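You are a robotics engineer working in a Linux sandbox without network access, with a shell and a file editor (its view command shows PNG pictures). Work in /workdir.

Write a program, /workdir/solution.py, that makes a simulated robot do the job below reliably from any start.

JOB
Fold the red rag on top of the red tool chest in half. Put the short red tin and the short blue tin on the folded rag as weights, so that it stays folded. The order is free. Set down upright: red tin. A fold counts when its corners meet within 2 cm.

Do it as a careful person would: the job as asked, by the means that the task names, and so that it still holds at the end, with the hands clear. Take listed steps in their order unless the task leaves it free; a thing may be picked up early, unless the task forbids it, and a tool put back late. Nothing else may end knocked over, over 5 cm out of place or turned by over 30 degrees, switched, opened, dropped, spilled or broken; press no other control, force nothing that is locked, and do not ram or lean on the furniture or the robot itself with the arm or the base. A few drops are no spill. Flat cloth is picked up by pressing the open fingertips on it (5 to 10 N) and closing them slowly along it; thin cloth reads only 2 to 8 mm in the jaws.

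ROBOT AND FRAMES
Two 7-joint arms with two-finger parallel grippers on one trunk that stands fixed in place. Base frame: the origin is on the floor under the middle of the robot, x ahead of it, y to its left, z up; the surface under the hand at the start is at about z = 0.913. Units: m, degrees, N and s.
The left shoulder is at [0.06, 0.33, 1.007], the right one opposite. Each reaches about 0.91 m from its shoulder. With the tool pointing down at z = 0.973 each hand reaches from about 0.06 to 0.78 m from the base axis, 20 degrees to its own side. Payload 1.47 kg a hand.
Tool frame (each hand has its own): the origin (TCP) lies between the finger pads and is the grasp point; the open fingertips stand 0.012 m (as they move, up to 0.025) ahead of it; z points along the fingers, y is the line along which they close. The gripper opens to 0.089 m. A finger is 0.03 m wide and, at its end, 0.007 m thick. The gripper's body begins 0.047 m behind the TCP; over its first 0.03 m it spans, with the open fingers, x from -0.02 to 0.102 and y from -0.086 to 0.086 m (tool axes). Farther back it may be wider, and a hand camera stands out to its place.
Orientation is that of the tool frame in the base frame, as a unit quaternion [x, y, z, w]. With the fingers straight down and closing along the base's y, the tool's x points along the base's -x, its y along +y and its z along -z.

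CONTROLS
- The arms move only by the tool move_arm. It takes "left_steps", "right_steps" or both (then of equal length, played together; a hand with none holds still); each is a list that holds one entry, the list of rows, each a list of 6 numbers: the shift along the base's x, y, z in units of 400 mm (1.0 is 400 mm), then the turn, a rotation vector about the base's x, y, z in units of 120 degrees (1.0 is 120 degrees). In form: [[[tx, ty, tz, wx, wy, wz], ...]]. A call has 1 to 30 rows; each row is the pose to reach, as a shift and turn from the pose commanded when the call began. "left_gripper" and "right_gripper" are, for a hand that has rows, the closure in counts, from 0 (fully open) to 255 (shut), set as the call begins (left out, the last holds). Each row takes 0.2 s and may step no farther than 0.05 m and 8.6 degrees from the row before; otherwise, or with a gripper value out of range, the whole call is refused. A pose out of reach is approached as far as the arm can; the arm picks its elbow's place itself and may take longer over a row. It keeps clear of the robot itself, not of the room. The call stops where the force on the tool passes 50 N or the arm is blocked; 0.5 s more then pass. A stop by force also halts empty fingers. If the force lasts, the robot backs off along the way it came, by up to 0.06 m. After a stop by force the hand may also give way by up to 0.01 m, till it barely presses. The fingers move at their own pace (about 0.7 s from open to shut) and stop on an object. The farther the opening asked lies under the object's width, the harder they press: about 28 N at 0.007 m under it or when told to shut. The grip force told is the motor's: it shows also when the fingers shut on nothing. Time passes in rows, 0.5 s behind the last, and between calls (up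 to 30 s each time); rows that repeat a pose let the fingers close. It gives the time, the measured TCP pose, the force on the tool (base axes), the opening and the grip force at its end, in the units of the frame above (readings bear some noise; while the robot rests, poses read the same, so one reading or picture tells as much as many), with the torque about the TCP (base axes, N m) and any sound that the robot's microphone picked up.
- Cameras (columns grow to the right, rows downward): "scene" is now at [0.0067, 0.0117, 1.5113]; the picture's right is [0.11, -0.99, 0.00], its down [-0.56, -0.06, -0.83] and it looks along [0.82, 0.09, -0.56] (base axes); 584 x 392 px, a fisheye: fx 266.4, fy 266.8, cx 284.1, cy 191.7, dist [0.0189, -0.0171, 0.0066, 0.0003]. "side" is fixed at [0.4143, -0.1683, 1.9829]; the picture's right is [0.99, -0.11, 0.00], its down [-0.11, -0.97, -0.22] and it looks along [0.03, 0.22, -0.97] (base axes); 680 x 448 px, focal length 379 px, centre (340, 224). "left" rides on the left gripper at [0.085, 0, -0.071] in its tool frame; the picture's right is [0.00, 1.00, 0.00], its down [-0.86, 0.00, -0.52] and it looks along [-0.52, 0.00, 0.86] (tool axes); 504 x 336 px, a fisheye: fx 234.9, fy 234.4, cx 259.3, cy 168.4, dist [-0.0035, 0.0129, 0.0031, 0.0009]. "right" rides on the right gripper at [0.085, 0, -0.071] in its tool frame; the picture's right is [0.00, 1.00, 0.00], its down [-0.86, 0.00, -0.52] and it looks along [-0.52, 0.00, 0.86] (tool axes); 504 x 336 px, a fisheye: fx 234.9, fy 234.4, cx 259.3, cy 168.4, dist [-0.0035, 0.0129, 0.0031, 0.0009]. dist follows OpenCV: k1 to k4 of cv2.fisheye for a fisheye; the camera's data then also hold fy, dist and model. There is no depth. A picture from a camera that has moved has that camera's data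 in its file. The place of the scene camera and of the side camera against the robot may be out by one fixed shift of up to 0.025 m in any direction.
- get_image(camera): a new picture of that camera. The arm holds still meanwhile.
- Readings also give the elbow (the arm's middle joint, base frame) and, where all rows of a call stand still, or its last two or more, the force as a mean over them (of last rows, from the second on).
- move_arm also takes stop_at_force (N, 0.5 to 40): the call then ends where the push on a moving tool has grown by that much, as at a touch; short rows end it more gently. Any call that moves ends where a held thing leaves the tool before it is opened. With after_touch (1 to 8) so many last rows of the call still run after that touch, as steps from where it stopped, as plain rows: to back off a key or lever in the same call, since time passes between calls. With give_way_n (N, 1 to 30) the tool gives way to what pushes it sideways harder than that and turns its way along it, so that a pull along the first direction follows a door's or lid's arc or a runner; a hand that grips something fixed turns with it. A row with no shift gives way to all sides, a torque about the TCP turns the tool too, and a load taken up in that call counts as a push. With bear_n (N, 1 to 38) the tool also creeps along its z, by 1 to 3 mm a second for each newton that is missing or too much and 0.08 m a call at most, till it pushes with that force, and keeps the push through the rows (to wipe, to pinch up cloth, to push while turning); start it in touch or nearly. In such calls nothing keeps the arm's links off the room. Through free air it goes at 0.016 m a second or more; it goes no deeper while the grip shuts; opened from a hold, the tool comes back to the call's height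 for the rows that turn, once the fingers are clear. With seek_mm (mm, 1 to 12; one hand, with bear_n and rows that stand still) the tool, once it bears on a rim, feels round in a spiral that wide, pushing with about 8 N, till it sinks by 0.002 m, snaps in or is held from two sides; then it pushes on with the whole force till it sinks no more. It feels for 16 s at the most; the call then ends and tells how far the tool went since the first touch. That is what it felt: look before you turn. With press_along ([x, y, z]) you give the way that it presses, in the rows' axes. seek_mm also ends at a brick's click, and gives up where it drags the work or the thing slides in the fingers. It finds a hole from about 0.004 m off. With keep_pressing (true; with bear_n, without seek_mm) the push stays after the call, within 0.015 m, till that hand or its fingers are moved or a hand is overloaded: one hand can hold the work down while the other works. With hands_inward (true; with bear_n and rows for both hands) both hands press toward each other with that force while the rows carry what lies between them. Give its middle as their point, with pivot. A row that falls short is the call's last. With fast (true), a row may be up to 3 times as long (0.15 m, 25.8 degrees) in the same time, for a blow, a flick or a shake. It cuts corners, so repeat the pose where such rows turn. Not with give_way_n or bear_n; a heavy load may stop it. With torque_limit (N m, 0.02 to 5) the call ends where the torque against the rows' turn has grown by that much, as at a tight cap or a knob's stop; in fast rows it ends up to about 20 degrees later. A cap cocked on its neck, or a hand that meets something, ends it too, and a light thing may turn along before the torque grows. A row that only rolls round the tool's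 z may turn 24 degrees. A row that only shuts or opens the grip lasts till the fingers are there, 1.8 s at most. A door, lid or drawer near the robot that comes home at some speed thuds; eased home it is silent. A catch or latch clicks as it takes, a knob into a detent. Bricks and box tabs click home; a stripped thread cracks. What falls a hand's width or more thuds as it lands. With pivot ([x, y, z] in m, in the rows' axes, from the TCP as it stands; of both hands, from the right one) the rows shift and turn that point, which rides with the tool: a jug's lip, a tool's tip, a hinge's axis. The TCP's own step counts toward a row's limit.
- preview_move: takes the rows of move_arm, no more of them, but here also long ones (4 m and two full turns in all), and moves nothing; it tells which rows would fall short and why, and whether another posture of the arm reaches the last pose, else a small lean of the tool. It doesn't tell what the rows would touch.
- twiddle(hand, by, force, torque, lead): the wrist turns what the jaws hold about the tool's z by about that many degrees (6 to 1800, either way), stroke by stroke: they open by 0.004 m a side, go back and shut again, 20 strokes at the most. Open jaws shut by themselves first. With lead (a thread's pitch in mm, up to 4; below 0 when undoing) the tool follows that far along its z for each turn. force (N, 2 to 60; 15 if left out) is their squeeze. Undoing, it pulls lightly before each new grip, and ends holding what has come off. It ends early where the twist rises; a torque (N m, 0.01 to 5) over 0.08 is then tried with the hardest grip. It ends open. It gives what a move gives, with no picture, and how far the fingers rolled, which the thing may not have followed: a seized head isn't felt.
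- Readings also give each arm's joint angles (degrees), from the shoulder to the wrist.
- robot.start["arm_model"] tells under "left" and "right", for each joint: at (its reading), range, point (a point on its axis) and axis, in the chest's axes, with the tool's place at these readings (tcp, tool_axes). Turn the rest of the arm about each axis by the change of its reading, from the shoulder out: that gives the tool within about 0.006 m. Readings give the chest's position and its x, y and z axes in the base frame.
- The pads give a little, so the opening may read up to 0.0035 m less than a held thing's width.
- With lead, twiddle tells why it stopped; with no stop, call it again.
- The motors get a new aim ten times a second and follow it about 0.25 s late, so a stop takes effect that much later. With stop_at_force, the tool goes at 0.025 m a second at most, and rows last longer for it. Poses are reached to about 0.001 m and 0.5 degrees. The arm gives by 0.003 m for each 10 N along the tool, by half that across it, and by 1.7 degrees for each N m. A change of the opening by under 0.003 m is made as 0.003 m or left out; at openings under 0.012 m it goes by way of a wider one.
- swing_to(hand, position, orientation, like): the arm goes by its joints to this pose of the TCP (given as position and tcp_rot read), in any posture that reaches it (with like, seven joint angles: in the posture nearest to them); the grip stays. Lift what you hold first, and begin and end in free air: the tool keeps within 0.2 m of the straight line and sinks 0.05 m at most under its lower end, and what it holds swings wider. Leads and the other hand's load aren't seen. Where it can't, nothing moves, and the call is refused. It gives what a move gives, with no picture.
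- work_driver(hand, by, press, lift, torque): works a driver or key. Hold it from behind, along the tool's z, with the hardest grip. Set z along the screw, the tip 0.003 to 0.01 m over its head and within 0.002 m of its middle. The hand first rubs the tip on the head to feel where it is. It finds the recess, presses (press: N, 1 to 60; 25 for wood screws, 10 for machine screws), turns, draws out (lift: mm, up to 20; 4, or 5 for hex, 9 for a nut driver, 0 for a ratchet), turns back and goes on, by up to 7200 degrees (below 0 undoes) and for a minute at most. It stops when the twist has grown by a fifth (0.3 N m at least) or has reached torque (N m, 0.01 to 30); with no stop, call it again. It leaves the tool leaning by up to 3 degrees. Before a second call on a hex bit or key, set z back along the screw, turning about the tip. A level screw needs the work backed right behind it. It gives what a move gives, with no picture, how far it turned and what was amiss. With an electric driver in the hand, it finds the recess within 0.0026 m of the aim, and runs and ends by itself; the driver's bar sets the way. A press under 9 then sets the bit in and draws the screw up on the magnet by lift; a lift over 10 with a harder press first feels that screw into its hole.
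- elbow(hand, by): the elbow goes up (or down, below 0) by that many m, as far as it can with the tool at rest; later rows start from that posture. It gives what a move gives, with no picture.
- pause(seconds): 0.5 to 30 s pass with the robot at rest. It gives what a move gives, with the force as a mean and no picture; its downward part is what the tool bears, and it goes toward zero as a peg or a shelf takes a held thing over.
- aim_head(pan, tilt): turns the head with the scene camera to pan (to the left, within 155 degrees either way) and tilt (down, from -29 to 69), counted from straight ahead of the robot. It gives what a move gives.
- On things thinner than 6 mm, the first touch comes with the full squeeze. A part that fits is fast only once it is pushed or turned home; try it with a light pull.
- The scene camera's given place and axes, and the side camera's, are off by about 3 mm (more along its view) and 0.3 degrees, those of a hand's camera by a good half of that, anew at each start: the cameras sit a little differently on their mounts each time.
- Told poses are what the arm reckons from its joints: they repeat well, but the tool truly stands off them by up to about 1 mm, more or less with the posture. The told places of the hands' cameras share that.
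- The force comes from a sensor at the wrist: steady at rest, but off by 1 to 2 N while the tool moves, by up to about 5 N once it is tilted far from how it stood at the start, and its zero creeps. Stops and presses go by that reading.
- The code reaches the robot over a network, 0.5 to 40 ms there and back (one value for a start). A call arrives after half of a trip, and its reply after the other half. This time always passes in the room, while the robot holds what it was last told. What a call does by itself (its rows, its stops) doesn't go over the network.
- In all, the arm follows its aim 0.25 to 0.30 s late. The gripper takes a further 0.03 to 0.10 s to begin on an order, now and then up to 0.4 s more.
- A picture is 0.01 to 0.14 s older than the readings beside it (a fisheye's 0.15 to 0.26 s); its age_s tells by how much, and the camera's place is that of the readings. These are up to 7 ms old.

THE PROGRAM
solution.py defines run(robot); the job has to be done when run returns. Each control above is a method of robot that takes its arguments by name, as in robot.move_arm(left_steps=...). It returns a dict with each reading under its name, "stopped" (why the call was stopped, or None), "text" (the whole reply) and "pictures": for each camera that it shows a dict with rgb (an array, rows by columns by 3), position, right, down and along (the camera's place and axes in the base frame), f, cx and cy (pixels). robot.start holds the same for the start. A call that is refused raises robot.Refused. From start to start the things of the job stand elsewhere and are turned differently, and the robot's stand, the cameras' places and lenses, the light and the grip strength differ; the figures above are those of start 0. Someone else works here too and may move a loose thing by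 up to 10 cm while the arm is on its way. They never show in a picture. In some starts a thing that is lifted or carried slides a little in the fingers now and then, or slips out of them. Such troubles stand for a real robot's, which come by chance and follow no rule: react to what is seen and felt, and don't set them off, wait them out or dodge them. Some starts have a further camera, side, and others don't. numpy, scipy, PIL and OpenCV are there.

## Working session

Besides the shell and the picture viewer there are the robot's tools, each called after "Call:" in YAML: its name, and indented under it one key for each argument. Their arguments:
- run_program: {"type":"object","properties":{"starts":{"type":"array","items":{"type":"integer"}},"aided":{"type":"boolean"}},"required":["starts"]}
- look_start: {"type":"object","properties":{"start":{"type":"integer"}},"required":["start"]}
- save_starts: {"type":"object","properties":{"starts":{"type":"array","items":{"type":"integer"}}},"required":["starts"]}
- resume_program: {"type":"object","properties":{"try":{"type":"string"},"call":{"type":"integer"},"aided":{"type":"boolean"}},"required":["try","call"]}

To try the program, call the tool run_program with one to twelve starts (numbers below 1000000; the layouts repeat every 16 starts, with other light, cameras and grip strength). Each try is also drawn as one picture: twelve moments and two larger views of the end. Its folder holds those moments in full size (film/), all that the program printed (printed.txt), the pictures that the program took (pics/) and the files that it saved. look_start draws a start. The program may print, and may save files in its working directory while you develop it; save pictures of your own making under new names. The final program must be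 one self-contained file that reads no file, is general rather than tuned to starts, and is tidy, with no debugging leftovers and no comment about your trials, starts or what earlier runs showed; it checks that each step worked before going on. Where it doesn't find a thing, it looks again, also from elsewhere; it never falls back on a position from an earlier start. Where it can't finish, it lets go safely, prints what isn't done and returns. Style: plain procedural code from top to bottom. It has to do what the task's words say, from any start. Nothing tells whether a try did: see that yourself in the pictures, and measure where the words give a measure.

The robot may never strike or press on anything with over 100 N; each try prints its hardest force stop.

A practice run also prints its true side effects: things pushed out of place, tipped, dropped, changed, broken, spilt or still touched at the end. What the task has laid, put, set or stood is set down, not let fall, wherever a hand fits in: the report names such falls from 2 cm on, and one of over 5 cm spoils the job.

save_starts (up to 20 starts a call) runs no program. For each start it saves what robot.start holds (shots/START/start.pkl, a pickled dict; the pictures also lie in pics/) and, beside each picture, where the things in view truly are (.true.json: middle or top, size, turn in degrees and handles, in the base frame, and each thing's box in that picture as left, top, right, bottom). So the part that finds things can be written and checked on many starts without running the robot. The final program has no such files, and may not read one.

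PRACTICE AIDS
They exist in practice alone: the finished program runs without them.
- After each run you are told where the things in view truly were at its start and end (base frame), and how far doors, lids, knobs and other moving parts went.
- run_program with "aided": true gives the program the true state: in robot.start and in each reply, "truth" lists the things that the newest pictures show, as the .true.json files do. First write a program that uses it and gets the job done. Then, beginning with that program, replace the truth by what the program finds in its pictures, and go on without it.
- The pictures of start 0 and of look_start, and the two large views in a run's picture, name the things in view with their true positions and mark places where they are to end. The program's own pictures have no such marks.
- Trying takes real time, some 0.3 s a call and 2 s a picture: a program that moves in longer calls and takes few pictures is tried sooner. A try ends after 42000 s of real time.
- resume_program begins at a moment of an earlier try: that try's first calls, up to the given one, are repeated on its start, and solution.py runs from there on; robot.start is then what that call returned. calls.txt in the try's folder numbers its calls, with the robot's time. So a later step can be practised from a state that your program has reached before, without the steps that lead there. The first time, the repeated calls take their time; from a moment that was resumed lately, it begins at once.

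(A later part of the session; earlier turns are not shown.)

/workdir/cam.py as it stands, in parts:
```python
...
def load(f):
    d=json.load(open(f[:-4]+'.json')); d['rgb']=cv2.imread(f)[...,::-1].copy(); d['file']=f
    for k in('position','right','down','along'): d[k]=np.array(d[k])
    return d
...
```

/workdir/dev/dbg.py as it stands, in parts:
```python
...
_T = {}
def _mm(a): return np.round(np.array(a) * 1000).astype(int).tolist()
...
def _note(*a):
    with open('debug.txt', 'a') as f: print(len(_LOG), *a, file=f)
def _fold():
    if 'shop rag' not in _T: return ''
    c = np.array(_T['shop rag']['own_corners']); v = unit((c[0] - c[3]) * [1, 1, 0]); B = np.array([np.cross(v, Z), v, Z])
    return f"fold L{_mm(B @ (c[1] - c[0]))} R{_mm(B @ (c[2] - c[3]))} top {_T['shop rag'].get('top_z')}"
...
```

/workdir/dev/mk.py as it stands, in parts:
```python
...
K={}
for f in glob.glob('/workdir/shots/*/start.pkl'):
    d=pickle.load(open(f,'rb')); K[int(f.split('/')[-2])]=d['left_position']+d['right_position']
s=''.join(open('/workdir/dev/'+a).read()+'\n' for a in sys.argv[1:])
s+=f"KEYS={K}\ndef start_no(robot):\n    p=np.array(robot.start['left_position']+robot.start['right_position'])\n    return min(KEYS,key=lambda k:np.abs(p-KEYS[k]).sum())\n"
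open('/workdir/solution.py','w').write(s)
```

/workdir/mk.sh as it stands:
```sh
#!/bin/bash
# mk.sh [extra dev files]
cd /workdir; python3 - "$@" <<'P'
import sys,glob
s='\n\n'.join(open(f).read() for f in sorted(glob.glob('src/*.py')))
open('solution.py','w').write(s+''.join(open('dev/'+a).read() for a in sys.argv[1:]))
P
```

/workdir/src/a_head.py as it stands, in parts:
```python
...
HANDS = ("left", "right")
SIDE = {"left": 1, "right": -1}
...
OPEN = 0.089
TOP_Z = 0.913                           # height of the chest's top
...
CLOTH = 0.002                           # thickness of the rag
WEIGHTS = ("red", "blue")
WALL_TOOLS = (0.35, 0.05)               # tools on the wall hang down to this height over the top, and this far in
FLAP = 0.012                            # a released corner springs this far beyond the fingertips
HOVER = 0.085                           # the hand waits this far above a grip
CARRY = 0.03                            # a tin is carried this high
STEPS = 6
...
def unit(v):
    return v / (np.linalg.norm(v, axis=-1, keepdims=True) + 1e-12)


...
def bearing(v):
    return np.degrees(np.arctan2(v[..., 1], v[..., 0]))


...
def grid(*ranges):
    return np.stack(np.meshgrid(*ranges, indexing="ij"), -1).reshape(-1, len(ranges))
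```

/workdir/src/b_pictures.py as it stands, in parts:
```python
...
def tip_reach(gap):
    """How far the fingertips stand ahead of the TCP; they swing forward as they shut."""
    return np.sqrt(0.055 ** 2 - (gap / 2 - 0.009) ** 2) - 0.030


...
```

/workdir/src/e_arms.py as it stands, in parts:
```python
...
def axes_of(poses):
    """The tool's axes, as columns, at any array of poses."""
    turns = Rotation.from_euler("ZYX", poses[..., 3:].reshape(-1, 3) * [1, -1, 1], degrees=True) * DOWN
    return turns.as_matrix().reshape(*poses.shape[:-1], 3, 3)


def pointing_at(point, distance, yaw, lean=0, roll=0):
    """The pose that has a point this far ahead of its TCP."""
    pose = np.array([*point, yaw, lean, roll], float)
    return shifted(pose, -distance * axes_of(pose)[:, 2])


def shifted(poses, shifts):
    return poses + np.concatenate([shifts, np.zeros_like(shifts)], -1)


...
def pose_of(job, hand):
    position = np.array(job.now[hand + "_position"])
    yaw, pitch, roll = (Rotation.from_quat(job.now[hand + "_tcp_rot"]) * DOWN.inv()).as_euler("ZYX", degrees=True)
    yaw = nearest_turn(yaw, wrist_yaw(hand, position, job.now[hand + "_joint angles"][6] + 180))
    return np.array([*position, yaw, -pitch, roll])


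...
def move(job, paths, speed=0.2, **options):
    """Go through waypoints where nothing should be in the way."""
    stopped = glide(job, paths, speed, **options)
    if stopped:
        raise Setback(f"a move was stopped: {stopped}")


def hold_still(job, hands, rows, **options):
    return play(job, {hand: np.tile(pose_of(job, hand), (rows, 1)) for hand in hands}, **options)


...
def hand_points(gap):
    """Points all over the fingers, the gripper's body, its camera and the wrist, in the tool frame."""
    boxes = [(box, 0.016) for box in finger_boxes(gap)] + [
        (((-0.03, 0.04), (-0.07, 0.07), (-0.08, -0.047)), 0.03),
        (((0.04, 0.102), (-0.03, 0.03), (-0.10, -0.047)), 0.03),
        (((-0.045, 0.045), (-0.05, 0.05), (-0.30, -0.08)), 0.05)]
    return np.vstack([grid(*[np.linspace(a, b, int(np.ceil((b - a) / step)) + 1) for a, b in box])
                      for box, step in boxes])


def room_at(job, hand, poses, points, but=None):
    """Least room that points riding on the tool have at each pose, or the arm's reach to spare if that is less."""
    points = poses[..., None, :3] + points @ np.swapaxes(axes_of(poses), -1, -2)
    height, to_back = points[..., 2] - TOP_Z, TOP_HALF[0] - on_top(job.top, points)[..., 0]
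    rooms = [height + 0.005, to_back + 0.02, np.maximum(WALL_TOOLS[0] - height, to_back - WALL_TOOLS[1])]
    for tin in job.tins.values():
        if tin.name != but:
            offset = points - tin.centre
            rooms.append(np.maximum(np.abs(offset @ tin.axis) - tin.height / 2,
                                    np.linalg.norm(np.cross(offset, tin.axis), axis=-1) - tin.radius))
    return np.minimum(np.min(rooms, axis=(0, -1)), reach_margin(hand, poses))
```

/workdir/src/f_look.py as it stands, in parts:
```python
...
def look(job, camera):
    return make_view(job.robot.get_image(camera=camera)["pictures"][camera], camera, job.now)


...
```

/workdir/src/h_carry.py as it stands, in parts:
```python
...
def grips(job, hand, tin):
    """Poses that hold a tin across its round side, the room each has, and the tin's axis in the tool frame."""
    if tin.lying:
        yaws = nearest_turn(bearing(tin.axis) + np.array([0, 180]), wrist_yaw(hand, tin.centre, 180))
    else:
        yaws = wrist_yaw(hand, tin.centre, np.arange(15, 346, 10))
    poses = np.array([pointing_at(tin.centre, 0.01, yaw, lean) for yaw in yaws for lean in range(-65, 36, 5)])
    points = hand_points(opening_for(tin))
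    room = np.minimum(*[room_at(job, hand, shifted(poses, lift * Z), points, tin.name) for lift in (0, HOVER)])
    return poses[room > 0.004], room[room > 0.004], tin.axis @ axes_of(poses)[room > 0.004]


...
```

View /workdir/my/a.png

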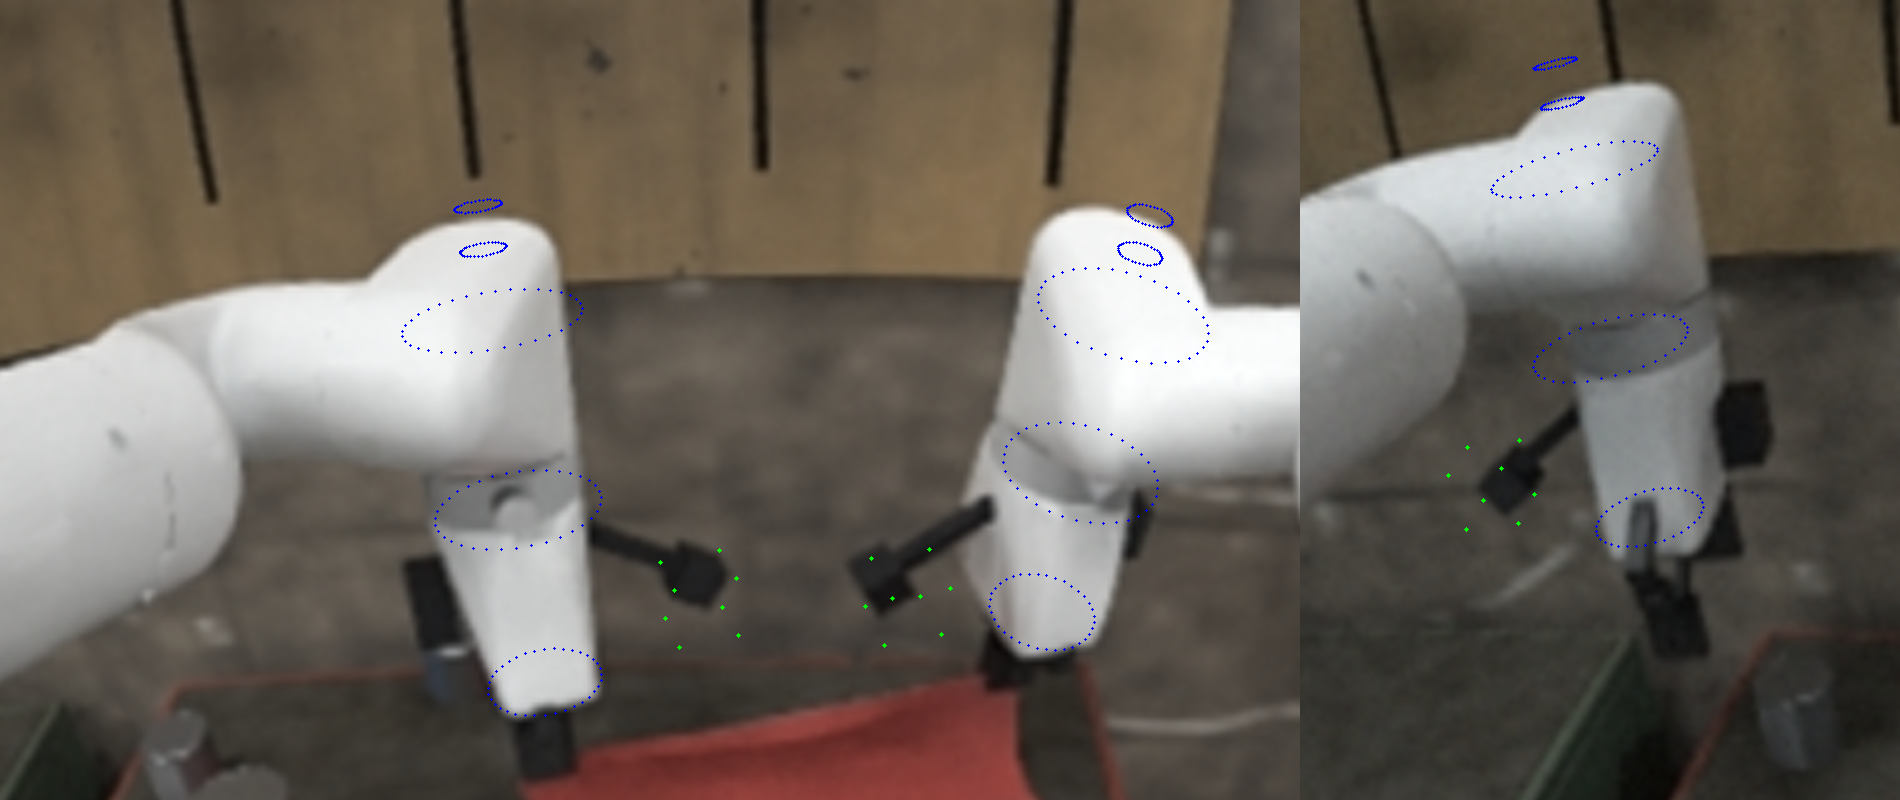

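```bash
cd /workdir && python3 - <<'E'
s=open('src/e_arms.py').read()
a=s.index("        (((-0.03, 0.04), (-0.07"); b=s.index("    return np.vstack([grid(*[np.linspace(a, b")
s=s[:a]+'''        (((-0.022, 0.022), (-gap / 2 - 0.042, gap / 2 + 0.042), (-0.077, -0.047)), 0.03),
        (((0.068, 0.104), (-0.015, 0.015), (-0.10, -0.062)), 0.04),
        (((-0.06, 0.04), (-0.05, 0.05), (-0.15, -0.08)), 0.05),
        (((-0.034, 0.034), (-0.034, 0.034), (-0.29, -0.15)), 0.036)]
'''+s[b:]
s=s.replace("to_back + 0.02,","to_back + 0.03,")
open('src/e_arms.py','w').write(s)
E
sed -i 's/WALL_TOOLS = (0.35, 0.05)/WALL_TOOLS = (0.36, 0.04)/' src/a_head.py; python3 t7.py | grep -E "^(1|3|4|7|9|13) "; ./mk.sh dbg.py
```

```text
1 red l yaw 121>118 lean -30>-30 m0.037 lift 33.0 | blue l yaw 338>314 lean 25>25 m0.036 lift 33.0 2
3 blue l yaw 117>115 lean -20>-20 m0.026 lift 60.2 | red l yaw 23>210 lean 15>15 m0.037 lift 30.0 | red l yaw 210>241 lean -65>25 m0.035 lift 38.8 3
4 red l yaw 157>154 lean -15>-15 m0.038 lift 33.0 | blue l yaw 9>-8 lean 25>25 m0.036 lift 33.0 2
7 red l yaw 114>118 lean -30>-30 m0.037 lift 33.0 | blue l yaw 2>-6 lean 20>20 m0.037 lift 33.0 2
9 red r yaw -101>-96 lean -5>-5 m0.039 lift 33.0 | blue l yaw 162>164 lean -10>-10 m0.039 lift 33.0 2
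13 red l yaw 141>141 lean -20>-20 m0.038 lift 33.0 | blue l yaw 74>77 lean -5>-5 m0.039 lift 33.0 2
```

Call:
run_program:
  starts: [0,1,3,9]
  aided: true

```text
start 0: the program ran to its end; ended at 150 s after 88 calls; force stops 0; side effects: none; picture: runs/011_start0/film.png
truly, at the start (base frame, m): shop rag middle [0.569, -0.051, 0.914], its own corners [[0.665, 0.149, 0.914], [0.38, 0.048, 0.914], [0.476, -0.241, 0.914], [0.761, -0.14, 0.914]], 100% lying open; mechanic's chest top top [0.57, 0.1, 0.913], turned -90.0 degrees; paste tin middle [0.683, 0.319, 0.948], turned -74.0 degrees; tips tin middle [0.418, 0.42, 0.938], turned 65.0 degrees; wax tin middle [0.53, 0.411, 0.943], turned 180.0 degrees; tee hex key middle [0.76, -0.025, 1.398], turned -90.0 degrees; mechanic chest wrenches drawer middle [0.496, 0.1, 0.836], slid to 0.0 (shut 0.0, open 0.344); tee hex key middle [0.76, -0.19, 1.395], turned -90.0 degrees
truly, at the end (base frame, m): shop rag middle [0.651, -0.017, 0.915], its own corners [[0.683, 0.154, 0.914], [0.672, 0.145, 0.927], [0.75, -0.144, 0.925], [0.754, -0.142, 0.914]], 52% lying open; mechanic's chest top top [0.57, 0.1, 0.913], turned -90.0 degrees; paste tin middle [0.665, -0.072, 0.95], turned -75.0 degrees; tips tin middle [0.635, 0.044, 0.94], turned 66.0 degrees; wax tin middle [0.53, 0.411, 0.943], turned 180.0 degrees; tip twelve drawer middle [0.679, -0.62, 1.157], slid to 0.0 (shut 0.0, open 0.144); tip twenty drawer middle [0.679, -0.62, 1.229], slid to 0.0 (shut 0.0, open 0.144); tip five drawer middle [0.679, -0.62, 1.085], slid to 0.0 (shut 0.0, open 0.144)
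truly, parts that move: mechanic chest wrenches drawer slides from 0 (shut) to 344 (open) mm: 0 at the start, 0 to 0 on the way, 0 at the end; mechanic chest sockets drawer slides from 0 (shut) to 344 (open) mm: 0 at the start, 0 to 0 on the way, 0 at the end; mechanic chest drills drawer slides from 0 (shut) to 344 (open) mm: 0 at the start, 0 to 0 on the way, 0 at the end; tip twelve drawer slides from 0 (shut) to 144 (open) mm: 0 at the start, 0 to 0 on the way, 0 at the end; tip five drawer slides from 0 (shut) to 144 (open) mm: 0 at the start, 0 to 0 on the way, 0 at the end; mechanic chest files drawer slides from 0 (shut) to 344 (open) mm: 0 at the start, 0 to 0 on the way, 0 at the end; mechanic chest clamps drawer slides from 0 (shut) to 344 (open) mm: 0 at the start, 0 to 0 on the way, 0 at the end; tip twenty drawer slides from 0 (shut) to 144 (open) mm: 0 at the start, 0 to 0 on the way, 0 at the end
Done: the rag is folded and both tins stand on it.

start 1: the program ran to its end; ended at 357 s after 224 calls; force stops 0; side effects: none; picture: runs/011_start1/film.png
truly, at the start (base frame, m): shop rag middle [0.569, -0.101, 0.914], its own corners [[0.665, 0.099, 0.914], [0.38, -0.002, 0.914], [0.476, -0.291, 0.914], [0.761, -0.19, 0.914]], 100% lying open; mechanic's chest top top [0.57, 0.05, 0.913], turned -90.0 degrees; paste tin middle [0.401, 0.363, 0.948], turned -100.0 degrees; tips tin middle [0.769, 0.361, 0.938], turned -4.0 degrees; wax tin middle [0.61, 0.33, 0.943], turned 180.0 degrees; mechanic chest wrenches drawer middle [0.496, 0.05, 0.836], slid to 0.0 (shut 0.0, open 0.344); tee hex key middle [0.76, -0.075, 1.398], turned -90.0 degrees
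truly, at the end (base frame, m): shop rag middle [0.682, -0.111, 0.926], its own corners [[0.676, -0.077, 0.925], [0.641, -0.104, 0.916], [0.781, -0.191, 0.925], [0.78, -0.189, 0.914]], 22% lying open; mechanic's chest top top [0.57, 0.05, 0.913], turned -90.0 degrees; paste tin middle [0.694, -0.126, 0.95], turned -88.0 degrees; tips tin middle [0.629, -0.003, 0.938], turned -49.0 degrees; wax tin middle [0.61, 0.33, 0.943], turned 180.0 degrees
truly, parts that move: mechanic chest wrenches drawer slides from 0 (shut) to 344 (open) mm: 0 at the start, 0 to 0 on the way, 0 at the end; mechanic chest sockets drawer slides from 0 (shut) to 344 (open) mm: 0 at the start, 0 to 0 on the way, 0 at the end; mechanic chest drills drawer slides from 0 (shut) to 344 (open) mm: 0 at the start, 0 to 0 on the way, 0 at the end; mechanic chest files drawer slides from 0 (shut) to 344 (open) mm: 0 at the start, 0 to 0 on the way, 0 at the end; tip five drawer slides from 0 (shut) to 144 (open) mm: 0 at the start, 0 to 0 on the way, 0 at the end; mechanic chest clamps drawer slides from 0 (shut) to 344 (open) mm: 0 at the start, 0 to 0 on the way, 0 at the end
Setback: the rag could not be found
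Setback: the rag could not be found
Setback: the rag could not be found
Not done: fold the rag, put the red tin on the rag, put the blue tin on the rag

start 3: the program ran to its end; ended at 376 s after 205 calls; force stops 0; side effects: none; picture: runs/011_start3/film.png
truly, at the start (base frame, m): shop rag middle [0.519, -0.101, 0.914], its own corners [[0.615, 0.099, 0.914], [0.33, -0.002, 0.914], [0.426, -0.291, 0.914], [0.711, -0.19, 0.914]], 100% lying open; mechanic's chest top top [0.52, 0.05, 0.913], turned -90.0 degrees; paste tin middle [0.677, 0.201, 0.948], turned 113.0 degrees; tips tin middle [0.69, 0.131, 0.938], turned 175.0 degrees; mechanic chest wrenches drawer middle [0.446, 0.05, 0.836], slid to 0.0 (shut 0.0, open 0.344); wax tin middle [0.613, 0.33, 0.943], turned 180.0 degrees; tee hex key middle [0.71, -0.075, 1.398], turned -90.0 degrees; tee hex key middle [0.71, -0.24, 1.395], turned -90.0 degrees; tee hex key middle [0.71, 0.09, 1.401], turned -90.0 degrees; tee hex key middle [0.71, 0.255, 1.404], turned -90.0 degrees
truly, at the end (base frame, m): shop rag middle [0.603, -0.067, 0.916], its own corners [[0.636, 0.103, 0.914], [0.626, 0.096, 0.928], [0.702, -0.195, 0.924], [0.703, -0.194, 0.914]], 52% lying open; mechanic's chest top top [0.52, 0.05, 0.913], turned -90.0 degrees; paste tin middle [0.59, -0.008, 0.95], turned -88.0 degrees; tips tin middle [0.617, -0.124, 0.94], turned -162.0 degrees; wax tin middle [0.613, 0.33, 0.943], turned 180.0 degrees; tip five drawer middle [0.629, -0.67, 1.085], slid to 0.0 (shut 0.0, open 0.144)
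truly, parts that move: mechanic chest wrenches drawer slides from 0 (shut) to 344 (open) mm: 0 at the start, 0 to 0 on the way, 0 at the end; mechanic chest sockets drawer slides from 0 (shut) to 344 (open) mm: 0 at the start, 0 to 0 on the way, 0 at the end; mechanic chest drills drawer slides from 0 (shut) to 344 (open) mm: 0 at the start, 0 to 0 on the way, 0 at the end; tip twelve drawer slides from 0 (shut) to 144 (open) mm: 0 at the start, 0 to 0 on the way, 0 at the end; tip five drawer slides from 0 (shut) to 144 (open) mm: 0 at the start, 0 to 0 on the way, 0 at the end; mechanic chest files drawer slides from 0 (shut) to 344 (open) mm: 0 at the start, 0 to 0 on the way, 0 at the end; mechanic chest clamps drawer slides from 0 (shut) to 344 (open) mm: 0 at the start, 0 to 0 on the way, 0 at the end
Setback: a move was stopped: stopped in row 7 (left hand): the held thing left the tool; the commanded pose is now the measured one
Setback: the red tin is not in the fingers
Done: the rag is folded and both tins stand on it.

start 9: the program ran to its end; ended at 233 s after 147 calls; force stops 0; side effects: none; picture: runs/011_start9/film.png
truly, at the start (base frame, m): shop rag middle [0.569, -0.101, 0.914], its own corners [[0.665, 0.099, 0.914], [0.38, -0.002, 0.914], [0.476, -0.291, 0.914], [0.761, -0.19, 0.914]], 100% lying open; mechanic's chest top top [0.57, 0.05, 0.913], turned -90.0 degrees; paste tin middle [0.444, 0.193, 0.948], turned 33.0 degrees; tips tin middle [0.617, 0.3, 0.938], turned 177.0 degrees; wax tin middle [0.53, 0.284, 0.943], turned 180.0 degrees; mechanic chest wrenches drawer middle [0.496, 0.05, 0.836], slid to 0.0 (shut 0.0, open 0.344)
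truly, at the end (base frame, m): shop rag middle [0.656, -0.1, 0.921], its own corners [[0.684, 0.001, 0.943], [0.681, -0.013, 0.946], [0.747, -0.195, 0.925], [0.753, -0.191, 0.914]], 35% lying open; mechanic's chest top top [0.57, 0.05, 0.913], turned -90.0 degrees; paste tin middle [0.671, -0.126, 0.95], turned 34.0 degrees; tips tin middle [0.632, -0.008, 0.939], turned 169.0 degrees; wax tin middle [0.53, 0.284, 0.943], turned 180.0 degrees
truly, parts that move: mechanic chest wrenches drawer slides from 0 (shut) to 344 (open) mm: 0 at the start, 0 to 0 on the way, 0 at the end; mechanic chest sockets drawer slides from 0 (shut) to 344 (open) mm: 0 at the start, 0 to 0 on the way, 0 at the end; mechanic chest drills drawer slides from 0 (shut) to 344 (open) mm: 0 at the start, 0 to 0 on the way, 0 at the end; mechanic chest files drawer slides from 0 (shut) to 344 (open) mm: 0 at the start, 0 to 0 on the way, 0 at the end; tip five drawer slides from 0 (shut) to 144 (open) mm: 0 at the start, 0 to 0 on the way, 0 at the end; mechanic chest clamps drawer slides from 0 (shut) to 344 (open) mm: 0 at the start, 0 to 0 on the way, 0 at the end
Setback: the red tin is no longer where it was
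Setback: the rag is no longer where it was
Setback: the rag is no longer where it was
Not done: fold the rag, put the red tin on the rag, put the blue tin on the rag
```

```bash
cd /workdir && for s in 0 1 3 9; do echo == $s; cut -c1-230 runs/011_start$s/debug.txt | head -50; done
```

```text
== 0
14 survey red 0.60 [-3, -2] blue 0.56 [-1, -4] grey 0.53 [-1, -2] sides [300, 298, 301, 298] 0.0892 fold L[-302, -6, 0] R[-302, -6, 0] top 0.916
17 corner err(in,in) [1, 1] from guess [1, -1]
18 corner err(in,in) [0, 2] from guess [1, 0]
23 corner err(in,in) [-1, 1] from guess [-5, 1]
24 corner err(in,in) [0, 1] from guess [4, -2]
41 survey red 0.59 [-3, -2] blue 0.56 [-1, -4] grey 0.54 [-1, -2] sides [303, 140, 309, 144] 0.0453 fold L[-13, -6, 13] R[-4, -1, 11] top 0.928
44 transfer red left [0.678, 0.32, 0.957, 113.753, -25.0] [0.664, -0.072, 0.961, 111.207, -25.0] merit 0.037 lift 34
46 refit red 0.64 [5, 0]
50 stop stopped in row 16 (left hand): the force on the tool changed by as much as was asked; the  ('left', [0.6645, -0.0712, 0.9595], [-0.6, 0.6, 1.1], 0.0692)
64 survey red 0.62 [-2, 0] blue 0.57 [-1, -4] grey 0.54 [-1, -2] sides [304, 140, 309, 145] 0.0453 fold L[-13, -6, 13] R[-4, -1, 11] top 0.927
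66 transfer blue left [0.416, 0.416, 0.948, 118.487, -5.0] [0.635, 0.042, 0.952, 118.345, -5.0] merit 0.039 lift 34
68 refit blue 0.64 [4, 2]
72 stop stopped in row 16 (left hand): the force on the tool changed by as much as was asked; the  ('left', [0.6362, 0.0421, 0.9496], [-0.4, 0.5, 0.2], 0.0593)
86 survey blue 0.65 [-2, 0] red 0.58 [-2, 0] grey 0.53 [-1, -2] sides [303, 139, 308, 145] 0.0452 fold L[-13, -6, 13] R[-4, -1, 11] top 0.927
88 end fold L[-13, -6, 13] R[-4, -1, 11] top 0.927
== 1
14 survey red 0.65 [-1, -3] grey 0.60 [0, -2] blue 0.57 [-1, -3] sides [303, 296, 302, 298] 0.0896 fold L[-302, -6, 0] R[-302, -6, 0] top 0.916
17 corner err(in,in) [2, 2] from guess [-1, -1]
18 corner err(in,in) [-2, -2] from guess [-3, -1]
23 corner err(in,in) [0, 2] from guess [-6, 2]
24 corner err(in,in) [1, -3] from guess [7, -4]
41 survey red 0.63 [0, -3] grey 0.58 [0, -1] blue 0.58 [0, -2] sides [308, 137, 309, 147] 0.0462 fold L[-9, -6, 13] R[-1, -2, 11] top 0.928
44 transfer red left [0.397, 0.364, 0.957, 130.035, -30.0] [0.667, -0.125, 0.961, 128.065, -30.0] merit 0.037 lift 34
46 refit red 0.66 [3, 2]
50 stop stopped in row 16 (left hand): the force on the tool changed by as much as was asked; the  ('left', [0.6674, -0.1248, 0.9592], [0.7, 0.3, -0.1], 0.0687)
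64 survey grey 0.59 [0, -1] red 0.58 [1, -1] blue 0.58 [0, -2] sides [307, 137, 309, 147] 0.0458 fold L[-9, -6, 13] R[-1, -2, 11] top 0.927
66 transfer blue left [0.764, 0.359, 0.947, 347.304, 25.0] [0.635, -0.01, 0.951, 314.325, 25.0] merit 0.035 lift 34
69 refit blue 0.52 [-2, 2]
73 stop stopped in row 5 (left hand): the force on the tool changed by as much as was asked; the c ('left', [0.6359, -0.0106, 0.98], [-0.1, 0.6, 0.2], 0.058)
88 survey grey 0.58 [0, -2] red 0.57 [-1, -1] blue 0.52 [-1, -1] sides [182, 163, 269, 146] 0.0323 fold L[-56, -14, -6] R[-3, -1, 11] top 0.977
91 corner err(in,in) [-62, -106] from guess [0, -13]
92 corner err(in,in) [-134, -48] from guess [-6, -5]
97 corner None
98 corner None
224 end fold L[-44, 4, -9] R[-1, -2, 11] top 0.977
== 3
14 survey blue 0.60 [-2, -2] grey 0.53 [-2, -3] red~ 0.64 [0, -2] sides [299, 297, 300, 297] 0.0885 fold L[-302, -6, 0] R[-302, -6, 0] top 0.916
18 refit red 0.61 [-2, -1]
18 lid [0.92 0.38 0.  ] 0.000
21 refit red 0.53 [2, -2]
21 lid [0.91 0.42 0.  ] 0.020
22 preview no left [6.30e-01 2.30e-01 1.04e+00 3.23e+02 3.00e+01 0.00e+00] [6.30e-01 2.30e-01 1.04e+00 3.23e+02 3.00e+01 0.00e+00] left hand would fall short: row 6, 7, 8, 9, 10, 11, 12, 13, 14, 15, 16, 17, 18, 19, 20, 21, 22, 23,
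23 preview no left [6.50e-01 2.20e-01 1.05e+00 3.23e+02 2.00e+01 0.00e+00] [6.50e-01 2.20e-01 1.05e+00 3.23e+02 2.00e+01 0.00e+00] left hand would fall short: row 6, 7, 8, 9, 10, 11, 12, 13, 14, 15, 16, 17, 18, 19, 20, 21, 22, 23,
24 preview no left [6.60e-01 2.10e-01 1.06e+00 3.23e+02 1.00e+01 0.00e+00] [6.60e-01 2.10e-01 1.06e+00 3.23e+02 1.00e+01 0.00e+00] left hand would fall short: row 6, 7, 8, 9, 10, 11, 12, 13, 14, 15, 16, 17, 18, 19, 20, 21, 22, 23,
27 corner err(in,in) [2, 5] from guess [1, 2]
28 corner err(in,in) [0, 1] from guess [-1, -1]
33 corner err(in,in) [-1, 5] from guess [-11, 4]
34 corner err(in,in) [1, 1] from guess [6, -3]
51 survey blue 0.59 [-2, -2] grey 0.52 [-2, -3] red~ 0.63 [0, -2] sides [302, 138, 304, 145] 0.0451 fold L[-11, -5, 14] R[-1, -1, 10] top 0.928
55 refit red 0.60 [-3, -1]
55 lid [0.92 0.38 0.  ] 0.000
58 refit red 0.53 [2, -1]
58 lid [0.91 0.42 0.  ] 0.020
59 preview no left [6.3000e-01 2.3000e-01 1.0400e+00 3.2301e+02 3.0000e+01 0.0000e+00] [6.3000e-01 2.3000e-01 1.0400e+00 3.2301e+02 3.0000e+01 0.0000e+00] left hand would fall short: row 6, 7, 8, 9, 10, 11, 12, 13, 14, 15, 16, 17,
60 preview no left [6.5000e-01 2.2000e-01 1.0500e+00 3.2301e+02 2.0000e+01 0.0000e+00] [6.5000e-01 2.2000e-01 1.0500e+00 3.2301e+02 2.0000e+01 0.0000e+00] left hand would fall short: row 6, 7, 8, 9, 10, 11, 12, 13, 14, 15, 16, 17,
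61 preview no left [6.6000e-01 2.1000e-01 1.0600e+00 3.2301e+02 1.0000e+01 0.0000e+00] [6.6000e-01 2.1000e-01 1.0600e+00 3.2301e+02 1.0000e+01 0.0000e+00] left hand would fall short: row 6, 7, 8, 9, 10, 11, 12, 13, 14, 15, 16, 17,
63 transfer blue left [0.686, 0.132, 0.947, 117.252, -20.0] [0.616, -0.124, 0.951, 115.666, -20.0] merit 0.026 lift 60
65 refit blue 0.53 [5, -3]
68 stop stopped in row 7 (left hand): the held thing left the tool; the commanded pose is now the  ('left', [0.6815, 0.1041, 0.9899], [-0.3, -0.9, 0.4], 0.046)
84 survey blue 0.60 [-2, -1] grey 0.51 [-2, -3] red~ 0.64 [0, -2] sides [302, 137, 303, 145] 0.0449 fold L[-11, -5, 14] R[-1, -1, 10] top 0.928
88 refit red 0.62 [-3, 1]
88 lid [0.92 0.38 0.  ] 0.000
91 refit red 0.52 [2, 0]
91 lid [0.89 0.46 0.  ] 0.016
92 preview no left [6.3000e-01 2.3000e-01 1.0400e+00 3.2297e+02 3.0000e+01 0.0000e+00] [6.3000e-01 2.3000e-01 1.0400e+00 3.2297e+02 3.0000e+01 0.0000e+00] left hand would fall short: row 6, 7, 8, 9, 10, 11, 12, 13, 14, 15, 16, 17,
93 preview no left [6.5000e-01 2.2000e-01 1.0500e+00 3.2297e+02 2.0000e+01 0.0000e+00] [6.5000e-01 2.2000e-01 1.0500e+00 3.2297e+02 2.0000e+01 0.0000e+00] left hand would fall short: row 6, 7, 8, 9, 10, 11, 12, 13, 14, 15, 16, 17,
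94 preview no left [6.6000e-01 2.1000e-01 1.0600e+00 3.2297e+02 1.0000e+01 0.0000e+00] [6.6000e-01 2.1000e-01 1.0600e+00 3.2297e+02 1.0000e+01 0.0000e+00] left hand would fall short: row 6, 7, 8, 9, 10, 11, 12, 13, 14, 15, 16, 17,
96 transfer blue left [0.698, 0.122, 0.947, 126.726, -25.0] [0.615, -0.124, 0.951, 125.646, -25.0] merit 0.023 lift 34
98 refit blue 0.56 [6, -2]
102 stop stopped in row 17 (left hand): the force on the tool changed by as much as was asked; the  ('left', [0.6156, -0.1237, 0.9488], [-0.4, -0.3, 0.3], 0.06)
116 survey blue 0.74 [-2, 0] grey 0.52 [-2, -3] red~ 0.65 [0, -2] sides [302, 137, 304, 145] 0.0450 fold L[-11, -5, 14] R[-1, -1, 10] top 0.928
120 refit red 0.59 [-1, 0]
120 lid [0.92 0.38 0.  ] 0.000
123 refit red 0.53 [2, 0]
123 lid [0.89 0.46 0.  ] 0.015
124 preview no left [6.3000e-01 2.3000e-01 1.0400e+00 3.2296e+02 3.0000e+01 0.0000e+00] [6.3000e-01 2.3000e-01 1.0400e+00 3.2296e+02 3.0000e+01 0.0000e+00] left hand would fall short: row 6, 7, 8, 9, 10, 11, 12, 13, 14, 15, 16, 17
125 preview no left [6.5000e-01 2.2000e-01 1.0500e+00 3.2296e+02 2.0000e+01 0.0000e+00] [6.5000e-01 2.2000e-01 1.0500e+00 3.2296e+02 2.0000e+01 0.0000e+00] left hand would fall short: row 6, 7, 8, 9, 10, 11, 12, 13, 14, 15, 16, 17
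126 preview no left [6.6000e-01 2.1000e-01 1.0600e+00 3.2296e+02 1.0000e+01 0.0000e+00] [6.6000e-01 2.1000e-01 1.0600e+00 3.2296e+02 1.0000e+01 0.0000e+00] left hand would fall short: row 6, 7, 8, 9, 10, 11, 12, 13, 14, 15, 16, 17
128 transfer red left [0.674, 0.198, 0.957, 22.5, 15.0] [0.477, 0.209, 0.957, 210.0, 15.0] merit 0.037 lift 30
130 refit red 0.52 [-1, -2]
151 survey blue 0.74 [-1, 0] grey 0.50 [-1, -1] red~ 0.60 [-3, -1] sides [302, 138, 305, 145] 0.0453 fold L[-11, -5, 14] R[-1, -1, 10] top 0.928
155 refit red 0.56 [-1, -1]
155 lid [0.93 0.36 0.  ] -0.003
158 refit red 0.59 [0, -4]
158 lid [0.92 0.38 0.  ] 0.000
161 refit red 0.45 [4, -3]
== 9
14 survey red 0.62 [0, 1] grey 0.59 [1, 1] blue 0.53 [0, 0] sides [303, 297, 302, 297] 0.0895 fold L[-302, -6, 0] R[-302, -6, 0] top 0.916
17 corner err(in,in) [-1, 0] from guess [-5, -2]
18 corner err(in,in) [-1, -2] from guess [-4, -2]
23 corner err(in,in) [2, 0] from guess [0, 0]
24 corner err(in,in) [1, -2] from guess [9, -2]
41 survey red 0.62 [0, 1] grey 0.57 [1, 1] blue 0.51 [-1, 0] sides [308, 138, 311, 144] 0.0455 fold L[-12, -5, 13] R[-6, -2, 11] top 0.928
44 transfer red right [0.444, 0.193, 0.958, -121.261, -5.0] [0.667, -0.126, 0.962, -116.369, -5.0] merit 0.039 lift 34
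46 refit red 0.09 [-16, 5]
62 survey red 0.64 [1, 1] grey 0.58 [1, 1] blue 0.51 [0, 0] sides [309, 138, 310, 144] 0.0456 fold L[-12, -5, 13] R[-6, -2, 11] top 0.928
65 transfer red right [0.431, 0.131, 0.958, 6.136, 5.0] [0.667, -0.126, 0.962, 3.575, 5.0] merit 0.039 lift 34
67 refit red 0.44 [-3, -3]
71 stop stopped in row 15 (right hand): the force on the tool changed by as much as was asked; the ('right', [0.6672, -0.1252, 0.9606], [0.4, -0.5, 0.0], 0.0677)
85 survey red 0.59 [1, 0] grey 0.58 [1, 1] blue 0.52 [0, 0] sides [308, 139, 309, 145] 0.0392 fold L[-12, -5, 13] R[-7, -1, 11] top 0.927
87 transfer blue left [0.615, 0.3, 0.948, 161.863, -10.0] [0.635, -0.009, 0.952, 164.543, -10.0] merit 0.039 lift 34
89 refit blue 0.56 [2, -2]
93 stop stopped in row 4 (left hand): the force on the tool changed by as much as was asked; the c ('left', [0.6358, -0.009, 0.9805], [-0.4, 0.1, -0.7], 0.0592)
107 survey blue 0.57 [2, 1] grey 0.56 [0, 0] red 0.52 [1, -1] sides [204, 107, 239, 144] 0.0241 fold L[-8, -12, 3] R[-7, -2, 11] top 0.947
110 corner None
126 survey grey 0.57 [1, 1] blue 0.56 [2, 1] red 0.51 [1, -1] sides [203, 110, 238, 144] 0.0240 fold L[-8, -12, 3] R[-7, -2, 11] top 0.947
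129 corner None
145 survey blue 0.57 [2, 1] grey 0.57 [1, 1] red 0.51 [1, -1] sides [202, 110, 240, 144] 0.0240 fold L[-8, -12, 3] R[-7, -2, 11] top 0.947
147 end fold L[-8, -12, 3] R[-7, -2, 11] top 0.947
```

View /workdir/runs/011_start9/film.png

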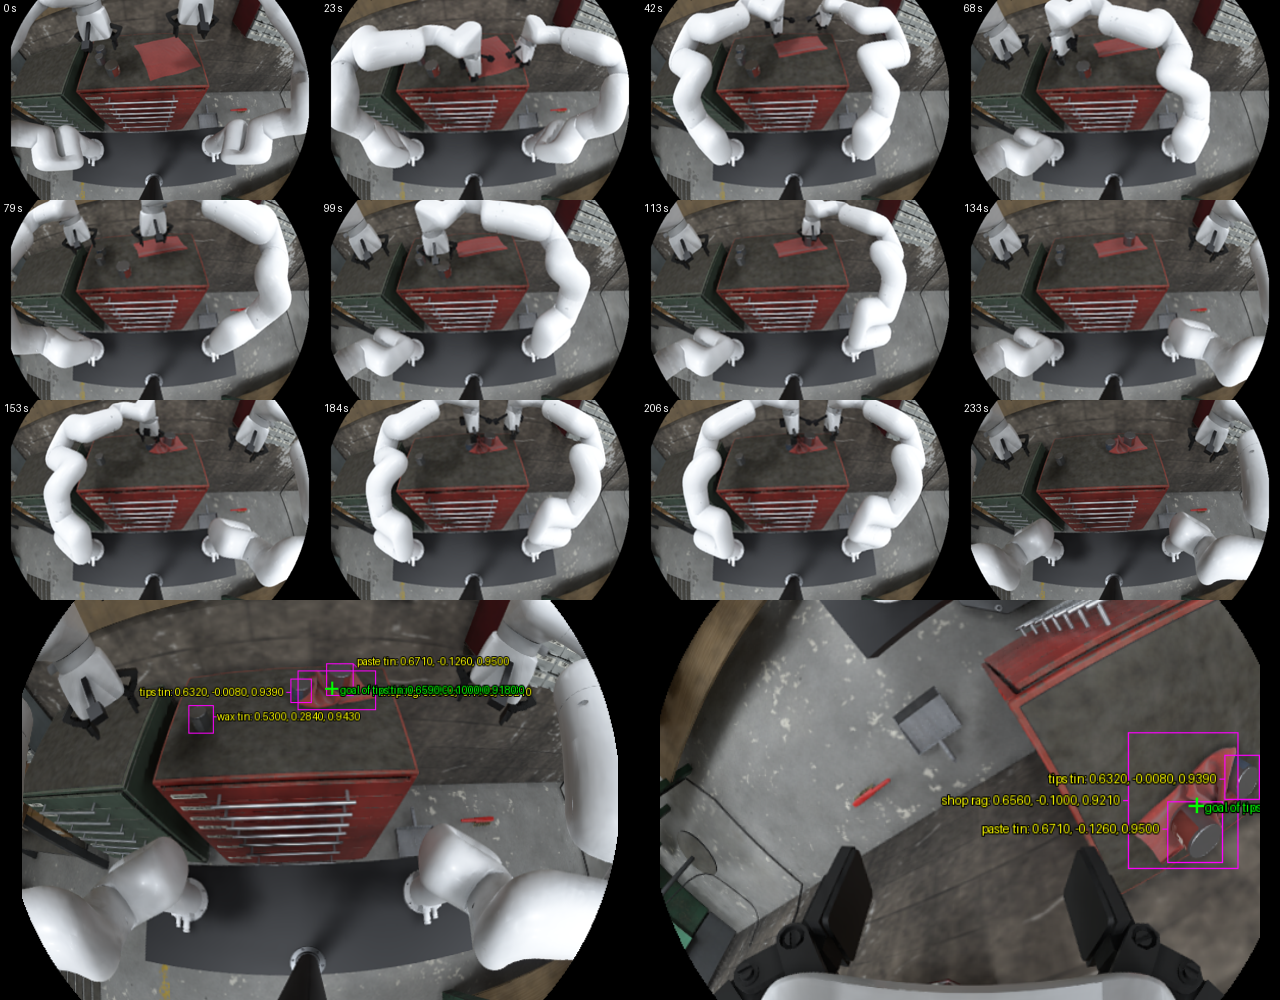

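```bash
cd /workdir && cat > lg.py <<'E'
import pickle,sys
L=pickle.load(open(f'runs/{sys.argv[1]}/log.pkl','rb')); h=sys.argv[2]
for i in range(int(sys.argv[3])-1,int(sys.argv[4])):
    n,k,r=L[i]
    if 'time_s' in r: print(i+1,r['time_s'],{a.replace(h+'_',''):b for a,b in k.items()},r[h+'_position'],r[h+'_force'],r.get(h+'_mean force',''),r[h+'_finger_gap'],r[h+'_grip_force'],(r['stopped'] or '')[:20],[v for a,v in r.items() if 'sound' in a or 'heard' in a])
E
python3 lg.py 011_start9 left 88 95; echo; python3 lg.py 011_start1 left 67 75; echo; python3 lg.py 011_start0 left 45 52;echo; python3 lg.py 011_start0 left 67 74; echo; python3 lg.py 011_start3 left 64 70;  tail -n +51 runs/011_start3/debug.txt | grep -v preview | cut -c1-200
```

```text
88 139.9 {'gripper': 26} [0.6152, 0.2996, 1.0324] [-0.3, 0.2, 0.1]  0.0799 0.1  []
90 144.1 {'stop_at_force': 5} [0.6162, 0.2989, 0.9481] [0.1, -0.2, 0.3]  0.0799 0.1  []
91 145.6 {'gripper': 123} [0.6161, 0.2989, 0.9483] [-0.6, -0.4, 0.8] [-0.04, -0.25, 0.49] 0.0599 27.7  []
92 150.0 {} [0.6354, -0.0093, 0.981] [-0.1, 0.2, -1.5]  0.0592 27.7  []
93 151.3 {'stop_at_force': 4} [0.6358, -0.009, 0.9805] [-0.4, 0.1, -0.7]  0.0592 27.8 stopped in row 4 (le []
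94 153.0 {'gripper': 26} [0.6359, -0.0089, 0.9802] [-0.2, 0.1, 0.1] [-0.19, 0.11, -0.01] 0.0795 0.0  []
95 155.2 {} [0.6349, -0.0089, 1.0367] [0.1, -0.3, 0.2]  0.0795 0.1  []

67 113.8 {'gripper': 26} [0.5523, 0.3592, 1.1002] [-0.4, -0.3, 0.4]  0.0799 0.1  []
68 119.3 {'gripper': 26} [0.7643, 0.3592, 1.0315] [0.5, 0.2, 0.4]  0.0799 0.1  []
70 123.5 {'stop_at_force': 5} [0.7627, 0.3621, 0.947] [0.5, 0.1, 0.4]  0.0799 0.0  []
71 125.1 {'gripper': 123} [0.7627, 0.362, 0.947] [0.2, 0.0, 0.4] [0.2, 0.16, 0.6] 0.0596 28.2  []
72 130.8 {} [0.6353, -0.0101, 0.9822] [0.2, 0.4, -1.5]  0.058 27.6  []
73 132.3 {'stop_at_force': 4} [0.6359, -0.0106, 0.98] [-0.1, 0.6, 0.2]  0.058 27.2 stopped in row 5 (le []
74 134.7 {'gripper': 26} [0.6354, -0.01, 0.9786] [0.4, 0.1, 0.4] [0.29, 0.11, 0.37] 0.0797 0.0  []
75 136.8 {} [0.6345, -0.01, 1.0368] [0.1, 0.1, 0.2]  0.0797 0.1  []

45 67.0 {'gripper': 0} [0.6784, 0.3205, 1.0418] [-0.9, 0.8, -0.1]  0.0887 0.0  []
47 71.3 {'stop_at_force': 5} [0.6831, 0.3203, 0.9567] [-0.9, 0.8, 0.1]  0.0887 0.1  []
48 73.1 {'gripper': 95} [0.6832, 0.3203, 0.9577] [-1.3, 0.8, 0.9] [-0.93, 0.69, 0.39] 0.0692 28.1  []
49 78.0 {} [0.6638, -0.0722, 0.9907] [-0.8, 0.8, -2.2]  0.0692 27.6  []
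50 81.7 {'stop_at_force': 4} [0.6645, -0.0712, 0.9595] [-0.6, 0.6, 1.1]  0.0692 27.7 stopped in row 16 (l []
51 83.2 {'gripper': 0} [0.6646, -0.0713, 0.9597] [-0.7, 0.6, 0.0] [-0.72, 0.69, 0.03] 0.0887 0.0  []
52 85.8 {} [0.6648, -0.0712, 1.0453] [-0.5, 0.5, -0.1]  0.0887 0.0  []

67 109.2 {'gripper': 26} [0.4165, 0.4171, 1.0325] [-0.2, 0.1, -0.2]  0.0796 0.1  []
69 113.5 {'stop_at_force': 5} [0.4191, 0.4173, 0.9482] [-0.2, 0.0, 0.1]  0.0796 0.0  []
70 115.3 {'gripper': 123} [0.4191, 0.4173, 0.9483] [0.1, -0.3, 0.4] [-0.23, 0.08, 0.41] 0.0593 28.2  []
71 120.6 {} [0.6348, 0.0421, 0.9824] [-0.1, 0.2, -2.1]  0.0593 28.3  []
72 124.3 {'stop_at_force': 4} [0.6362, 0.0421, 0.9496] [-0.4, 0.5, 0.2]  0.0593 28.4 stopped in row 16 (l []
73 125.9 {'gripper': 26} [0.6354, 0.0418, 0.9498] [-0.2, 0.3, -0.1] [-0.27, 0.36, -0.15] 0.0796 0.0  []
74 128.5 {} [0.6351, 0.0421, 1.0362] [-0.1, 0.2, -0.4]  0.0796 0.0  []

64 106.1 {'gripper': 26} [0.6869, 0.1315, 1.0327] [0.3, -0.2, -0.7]  0.08 0.1  []
66 110.3 {'stop_at_force': 5} [0.6918, 0.1301, 0.9474] [-0.1, -0.4, -0.3]  0.08 0.0  []
67 112.1 {'gripper': 123} [0.691, 0.1295, 0.9478] [-0.1, -1.0, 0.7] [-0.17, -0.79, 0.3] 0.058 19.8  []
68 114.0 {} [0.6815, 0.1041, 0.9899] [-0.3, -0.9, 0.4]  0.046 0.1 stopped in row 7 (le []
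69 115.8 {'gripper': 37} [0.6816, 0.1042, 0.9896] [0.0, -0.1, -0.2] [-0.18, -0.35, -0.18] 0.076 0.2  []
70 117.1 {'right_gripper': 0} [0.6816, 0.1042, 0.9896] [-0.2, -0.3, -0.1] [-0.12, -0.2, -0.21] 0.076 0.1  []
161 lid [0.92 0.4  0.  ] 0.001
164 refit red 0.56 [5, 0]
164 lid [0.92 0.38 0.  ] -0.000
167 refit red 0.56 [6, 3]
167 lid [0.92 0.38 0.  ] 0.000
170 refit red 0.51 [3, 6]
170 lid [0.93 0.36 0.  ] -0.010
173 refit red 0.51 [-1, 4]
173 lid [0.95 0.32 0.  ] -0.057
176 refit red 0.46 [-2, 3]
176 lid [0.93 0.36 0.  ] -0.044
179 transfer red left [0.484, 0.212, 0.956, 23.75, 30.0] [0.593, -0.003, 0.957, 62.246, -60.0] merit 0.035 lift 31
181 refit red 0.61 [-1, -3]
185 stop stopped in row 14 (left hand): the force on the tool changed by as much as was asked; the  ('left', [0.5938, -0.0026, 0.9597], [-0.3, -1.0, 0.3], 0.0676)
199 survey blue 0.69 [-2, 0] red 0.64 [-3, -2] grey 0.51 [-1, -2] sides [301, 138, 304, 144] 0.0449 fold L[-11, -5, 14] R[-1, -1, 10] top 0.928
203 refit red 0.50 [0, 0]
203 lid [0. 0. 1.] 0.186
205 end fold L[-11, -5, 14] R[-1, -1, 10] top 0.928
```

```bash
cd /workdir && python3 - <<'E'
s=open('src/h_carry.py').read()
s=s.replace('''    poses = np.array([pointing_at(tin.centre, 0.01, yaw, lean) for yaw in yaws for lean in range(-65, 36, 5)])
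''','''    poses = np.array([pointing_at(tin.centre, 0.008, yaw, lean) for yaw in yaws for lean in range(-65, 36, 5)])
    toward_hand = -np.clip(2 * axes_of(poses)[..., 2] @ tin.axis, -1, 1)[:, None] * tin.axis
    poses = shifted(poses, (tin.height / 2 - 0.016) * toward_hand)
''')
open('src/h_carry.py','w').write(s)
s=open('src/a_head.py').read()
s=s.replace("CARRY = 0.03                            # a tin is carried this high","CARRY = 0.044                           # carrying height: a tin that slips gets free and is not dragged along")
open('src/a_head.py','w').write(s)
import glob,pickle
K={}
for f in glob.glob('/workdir/shots/*/start.pkl'):
    d=pickle.load(open(f,'rb')); K[int(f.split('/')[-2])]=d['left_position']+d['right_position']
open('dev/keys.py','w').write(f"\nKEYS={K}\ndef start_no(robot):\n    p=np.array(robot.start['left_position']+robot.start['right_position'])\n    return min(KEYS,key=lambda k:np.abs(p-KEYS[k]).sum())\n")
E
cat > dev/f1.py <<'E'

VAR={4:(20,0.2,0.013),20:(10,0.2,0.013),36:(20,0.3,0.013),52:(20,0.2,0.022),68:(20,0.4,0.013),84:(30,0.3,0.016)}
def _run(robot):
    LEAN,SL,ZE=VAR[start_no(robot)]
    job = SimpleNamespace(robot=robot, now=dict(robot.start), top=None, rag=None, tins={})
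    look(job,'right'); corners=np.array(_T['shop rag']['own_corners'])[[1,2,3,0]]; corners[:,2]=TOP_Z+CLOTH
    near, far = dict(zip(HANDS, corners[[0, 1]])), dict(zip(HANDS, corners[[3, 2]]))
    onward = unit(corners[2] + corners[3] - corners[0] - corners[1])
    inward = {hand: SIDE[hand] * np.cross(onward, Z) for hand in HANDS}
    B=np.array([onward,inward['right']])
    def tips_at(hand, point, lean=0):
        return pointing_at(point + 0.014 * inward[hand], tip_reach(0.01), bearing(onward) + 90 * SIDE[hand], roll=-SIDE[hand] * lean)
    def arc(hand, shares):
        start, end = near[hand] + 0.0065 * onward, far[hand] - FLAP * onward + ZE * Z
        return np.array([tips_at(hand, start + s * (end - start) + min(0.25 * s, SL * (1 - s), 0.09+(SL-.2)/5) * Z, LEAN * s) for s in shares])
    def rep(tag):
        look(job,'left'); c=np.array(_T['shop rag']['own_corners'])
        _note(tag,_fold()[5:-10],'low',_mm(B@(c[0]-corners[3])),_mm(B@(c[3]-corners[2])))
        c[:,2]=TOP_Z+CLOTH; far.update(left=c[0],right=c[3])
    move(job, {hand: tips_at(hand, near[hand] + 0.09 * Z) for hand in HANDS}, gap=OPEN)
    move(job, {hand: shifted(arc(hand, [0]), 0.005 * Z) for hand in HANDS}, 0.1, gap=0.033)
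    hold_still(job, HANDS, 8, bear_n=7)
    hold_still(job, HANDS, 8, bear_n=7, gap=0)
    a=0
    for b in (0.5,0.7,0.8,0.9,1):
        move(job, {hand: arc(hand, np.arange(a+0.05,b+0.01,0.05)) for hand in HANDS}, 0.06); a=b; rep(b)
    hold_still(job, HANDS, 2, gap=0.022)
    away = np.array([0.04*onward+0.025*Z,0.04*onward+0.05*Z])
    move(job, {hand: shifted(pose_of(job, hand), away) for hand in HANDS}, 0.04); rep('end'); look(job,'right')
E
./mk.sh dbg.py keys.py f1.py
```

```text
(no output)
```

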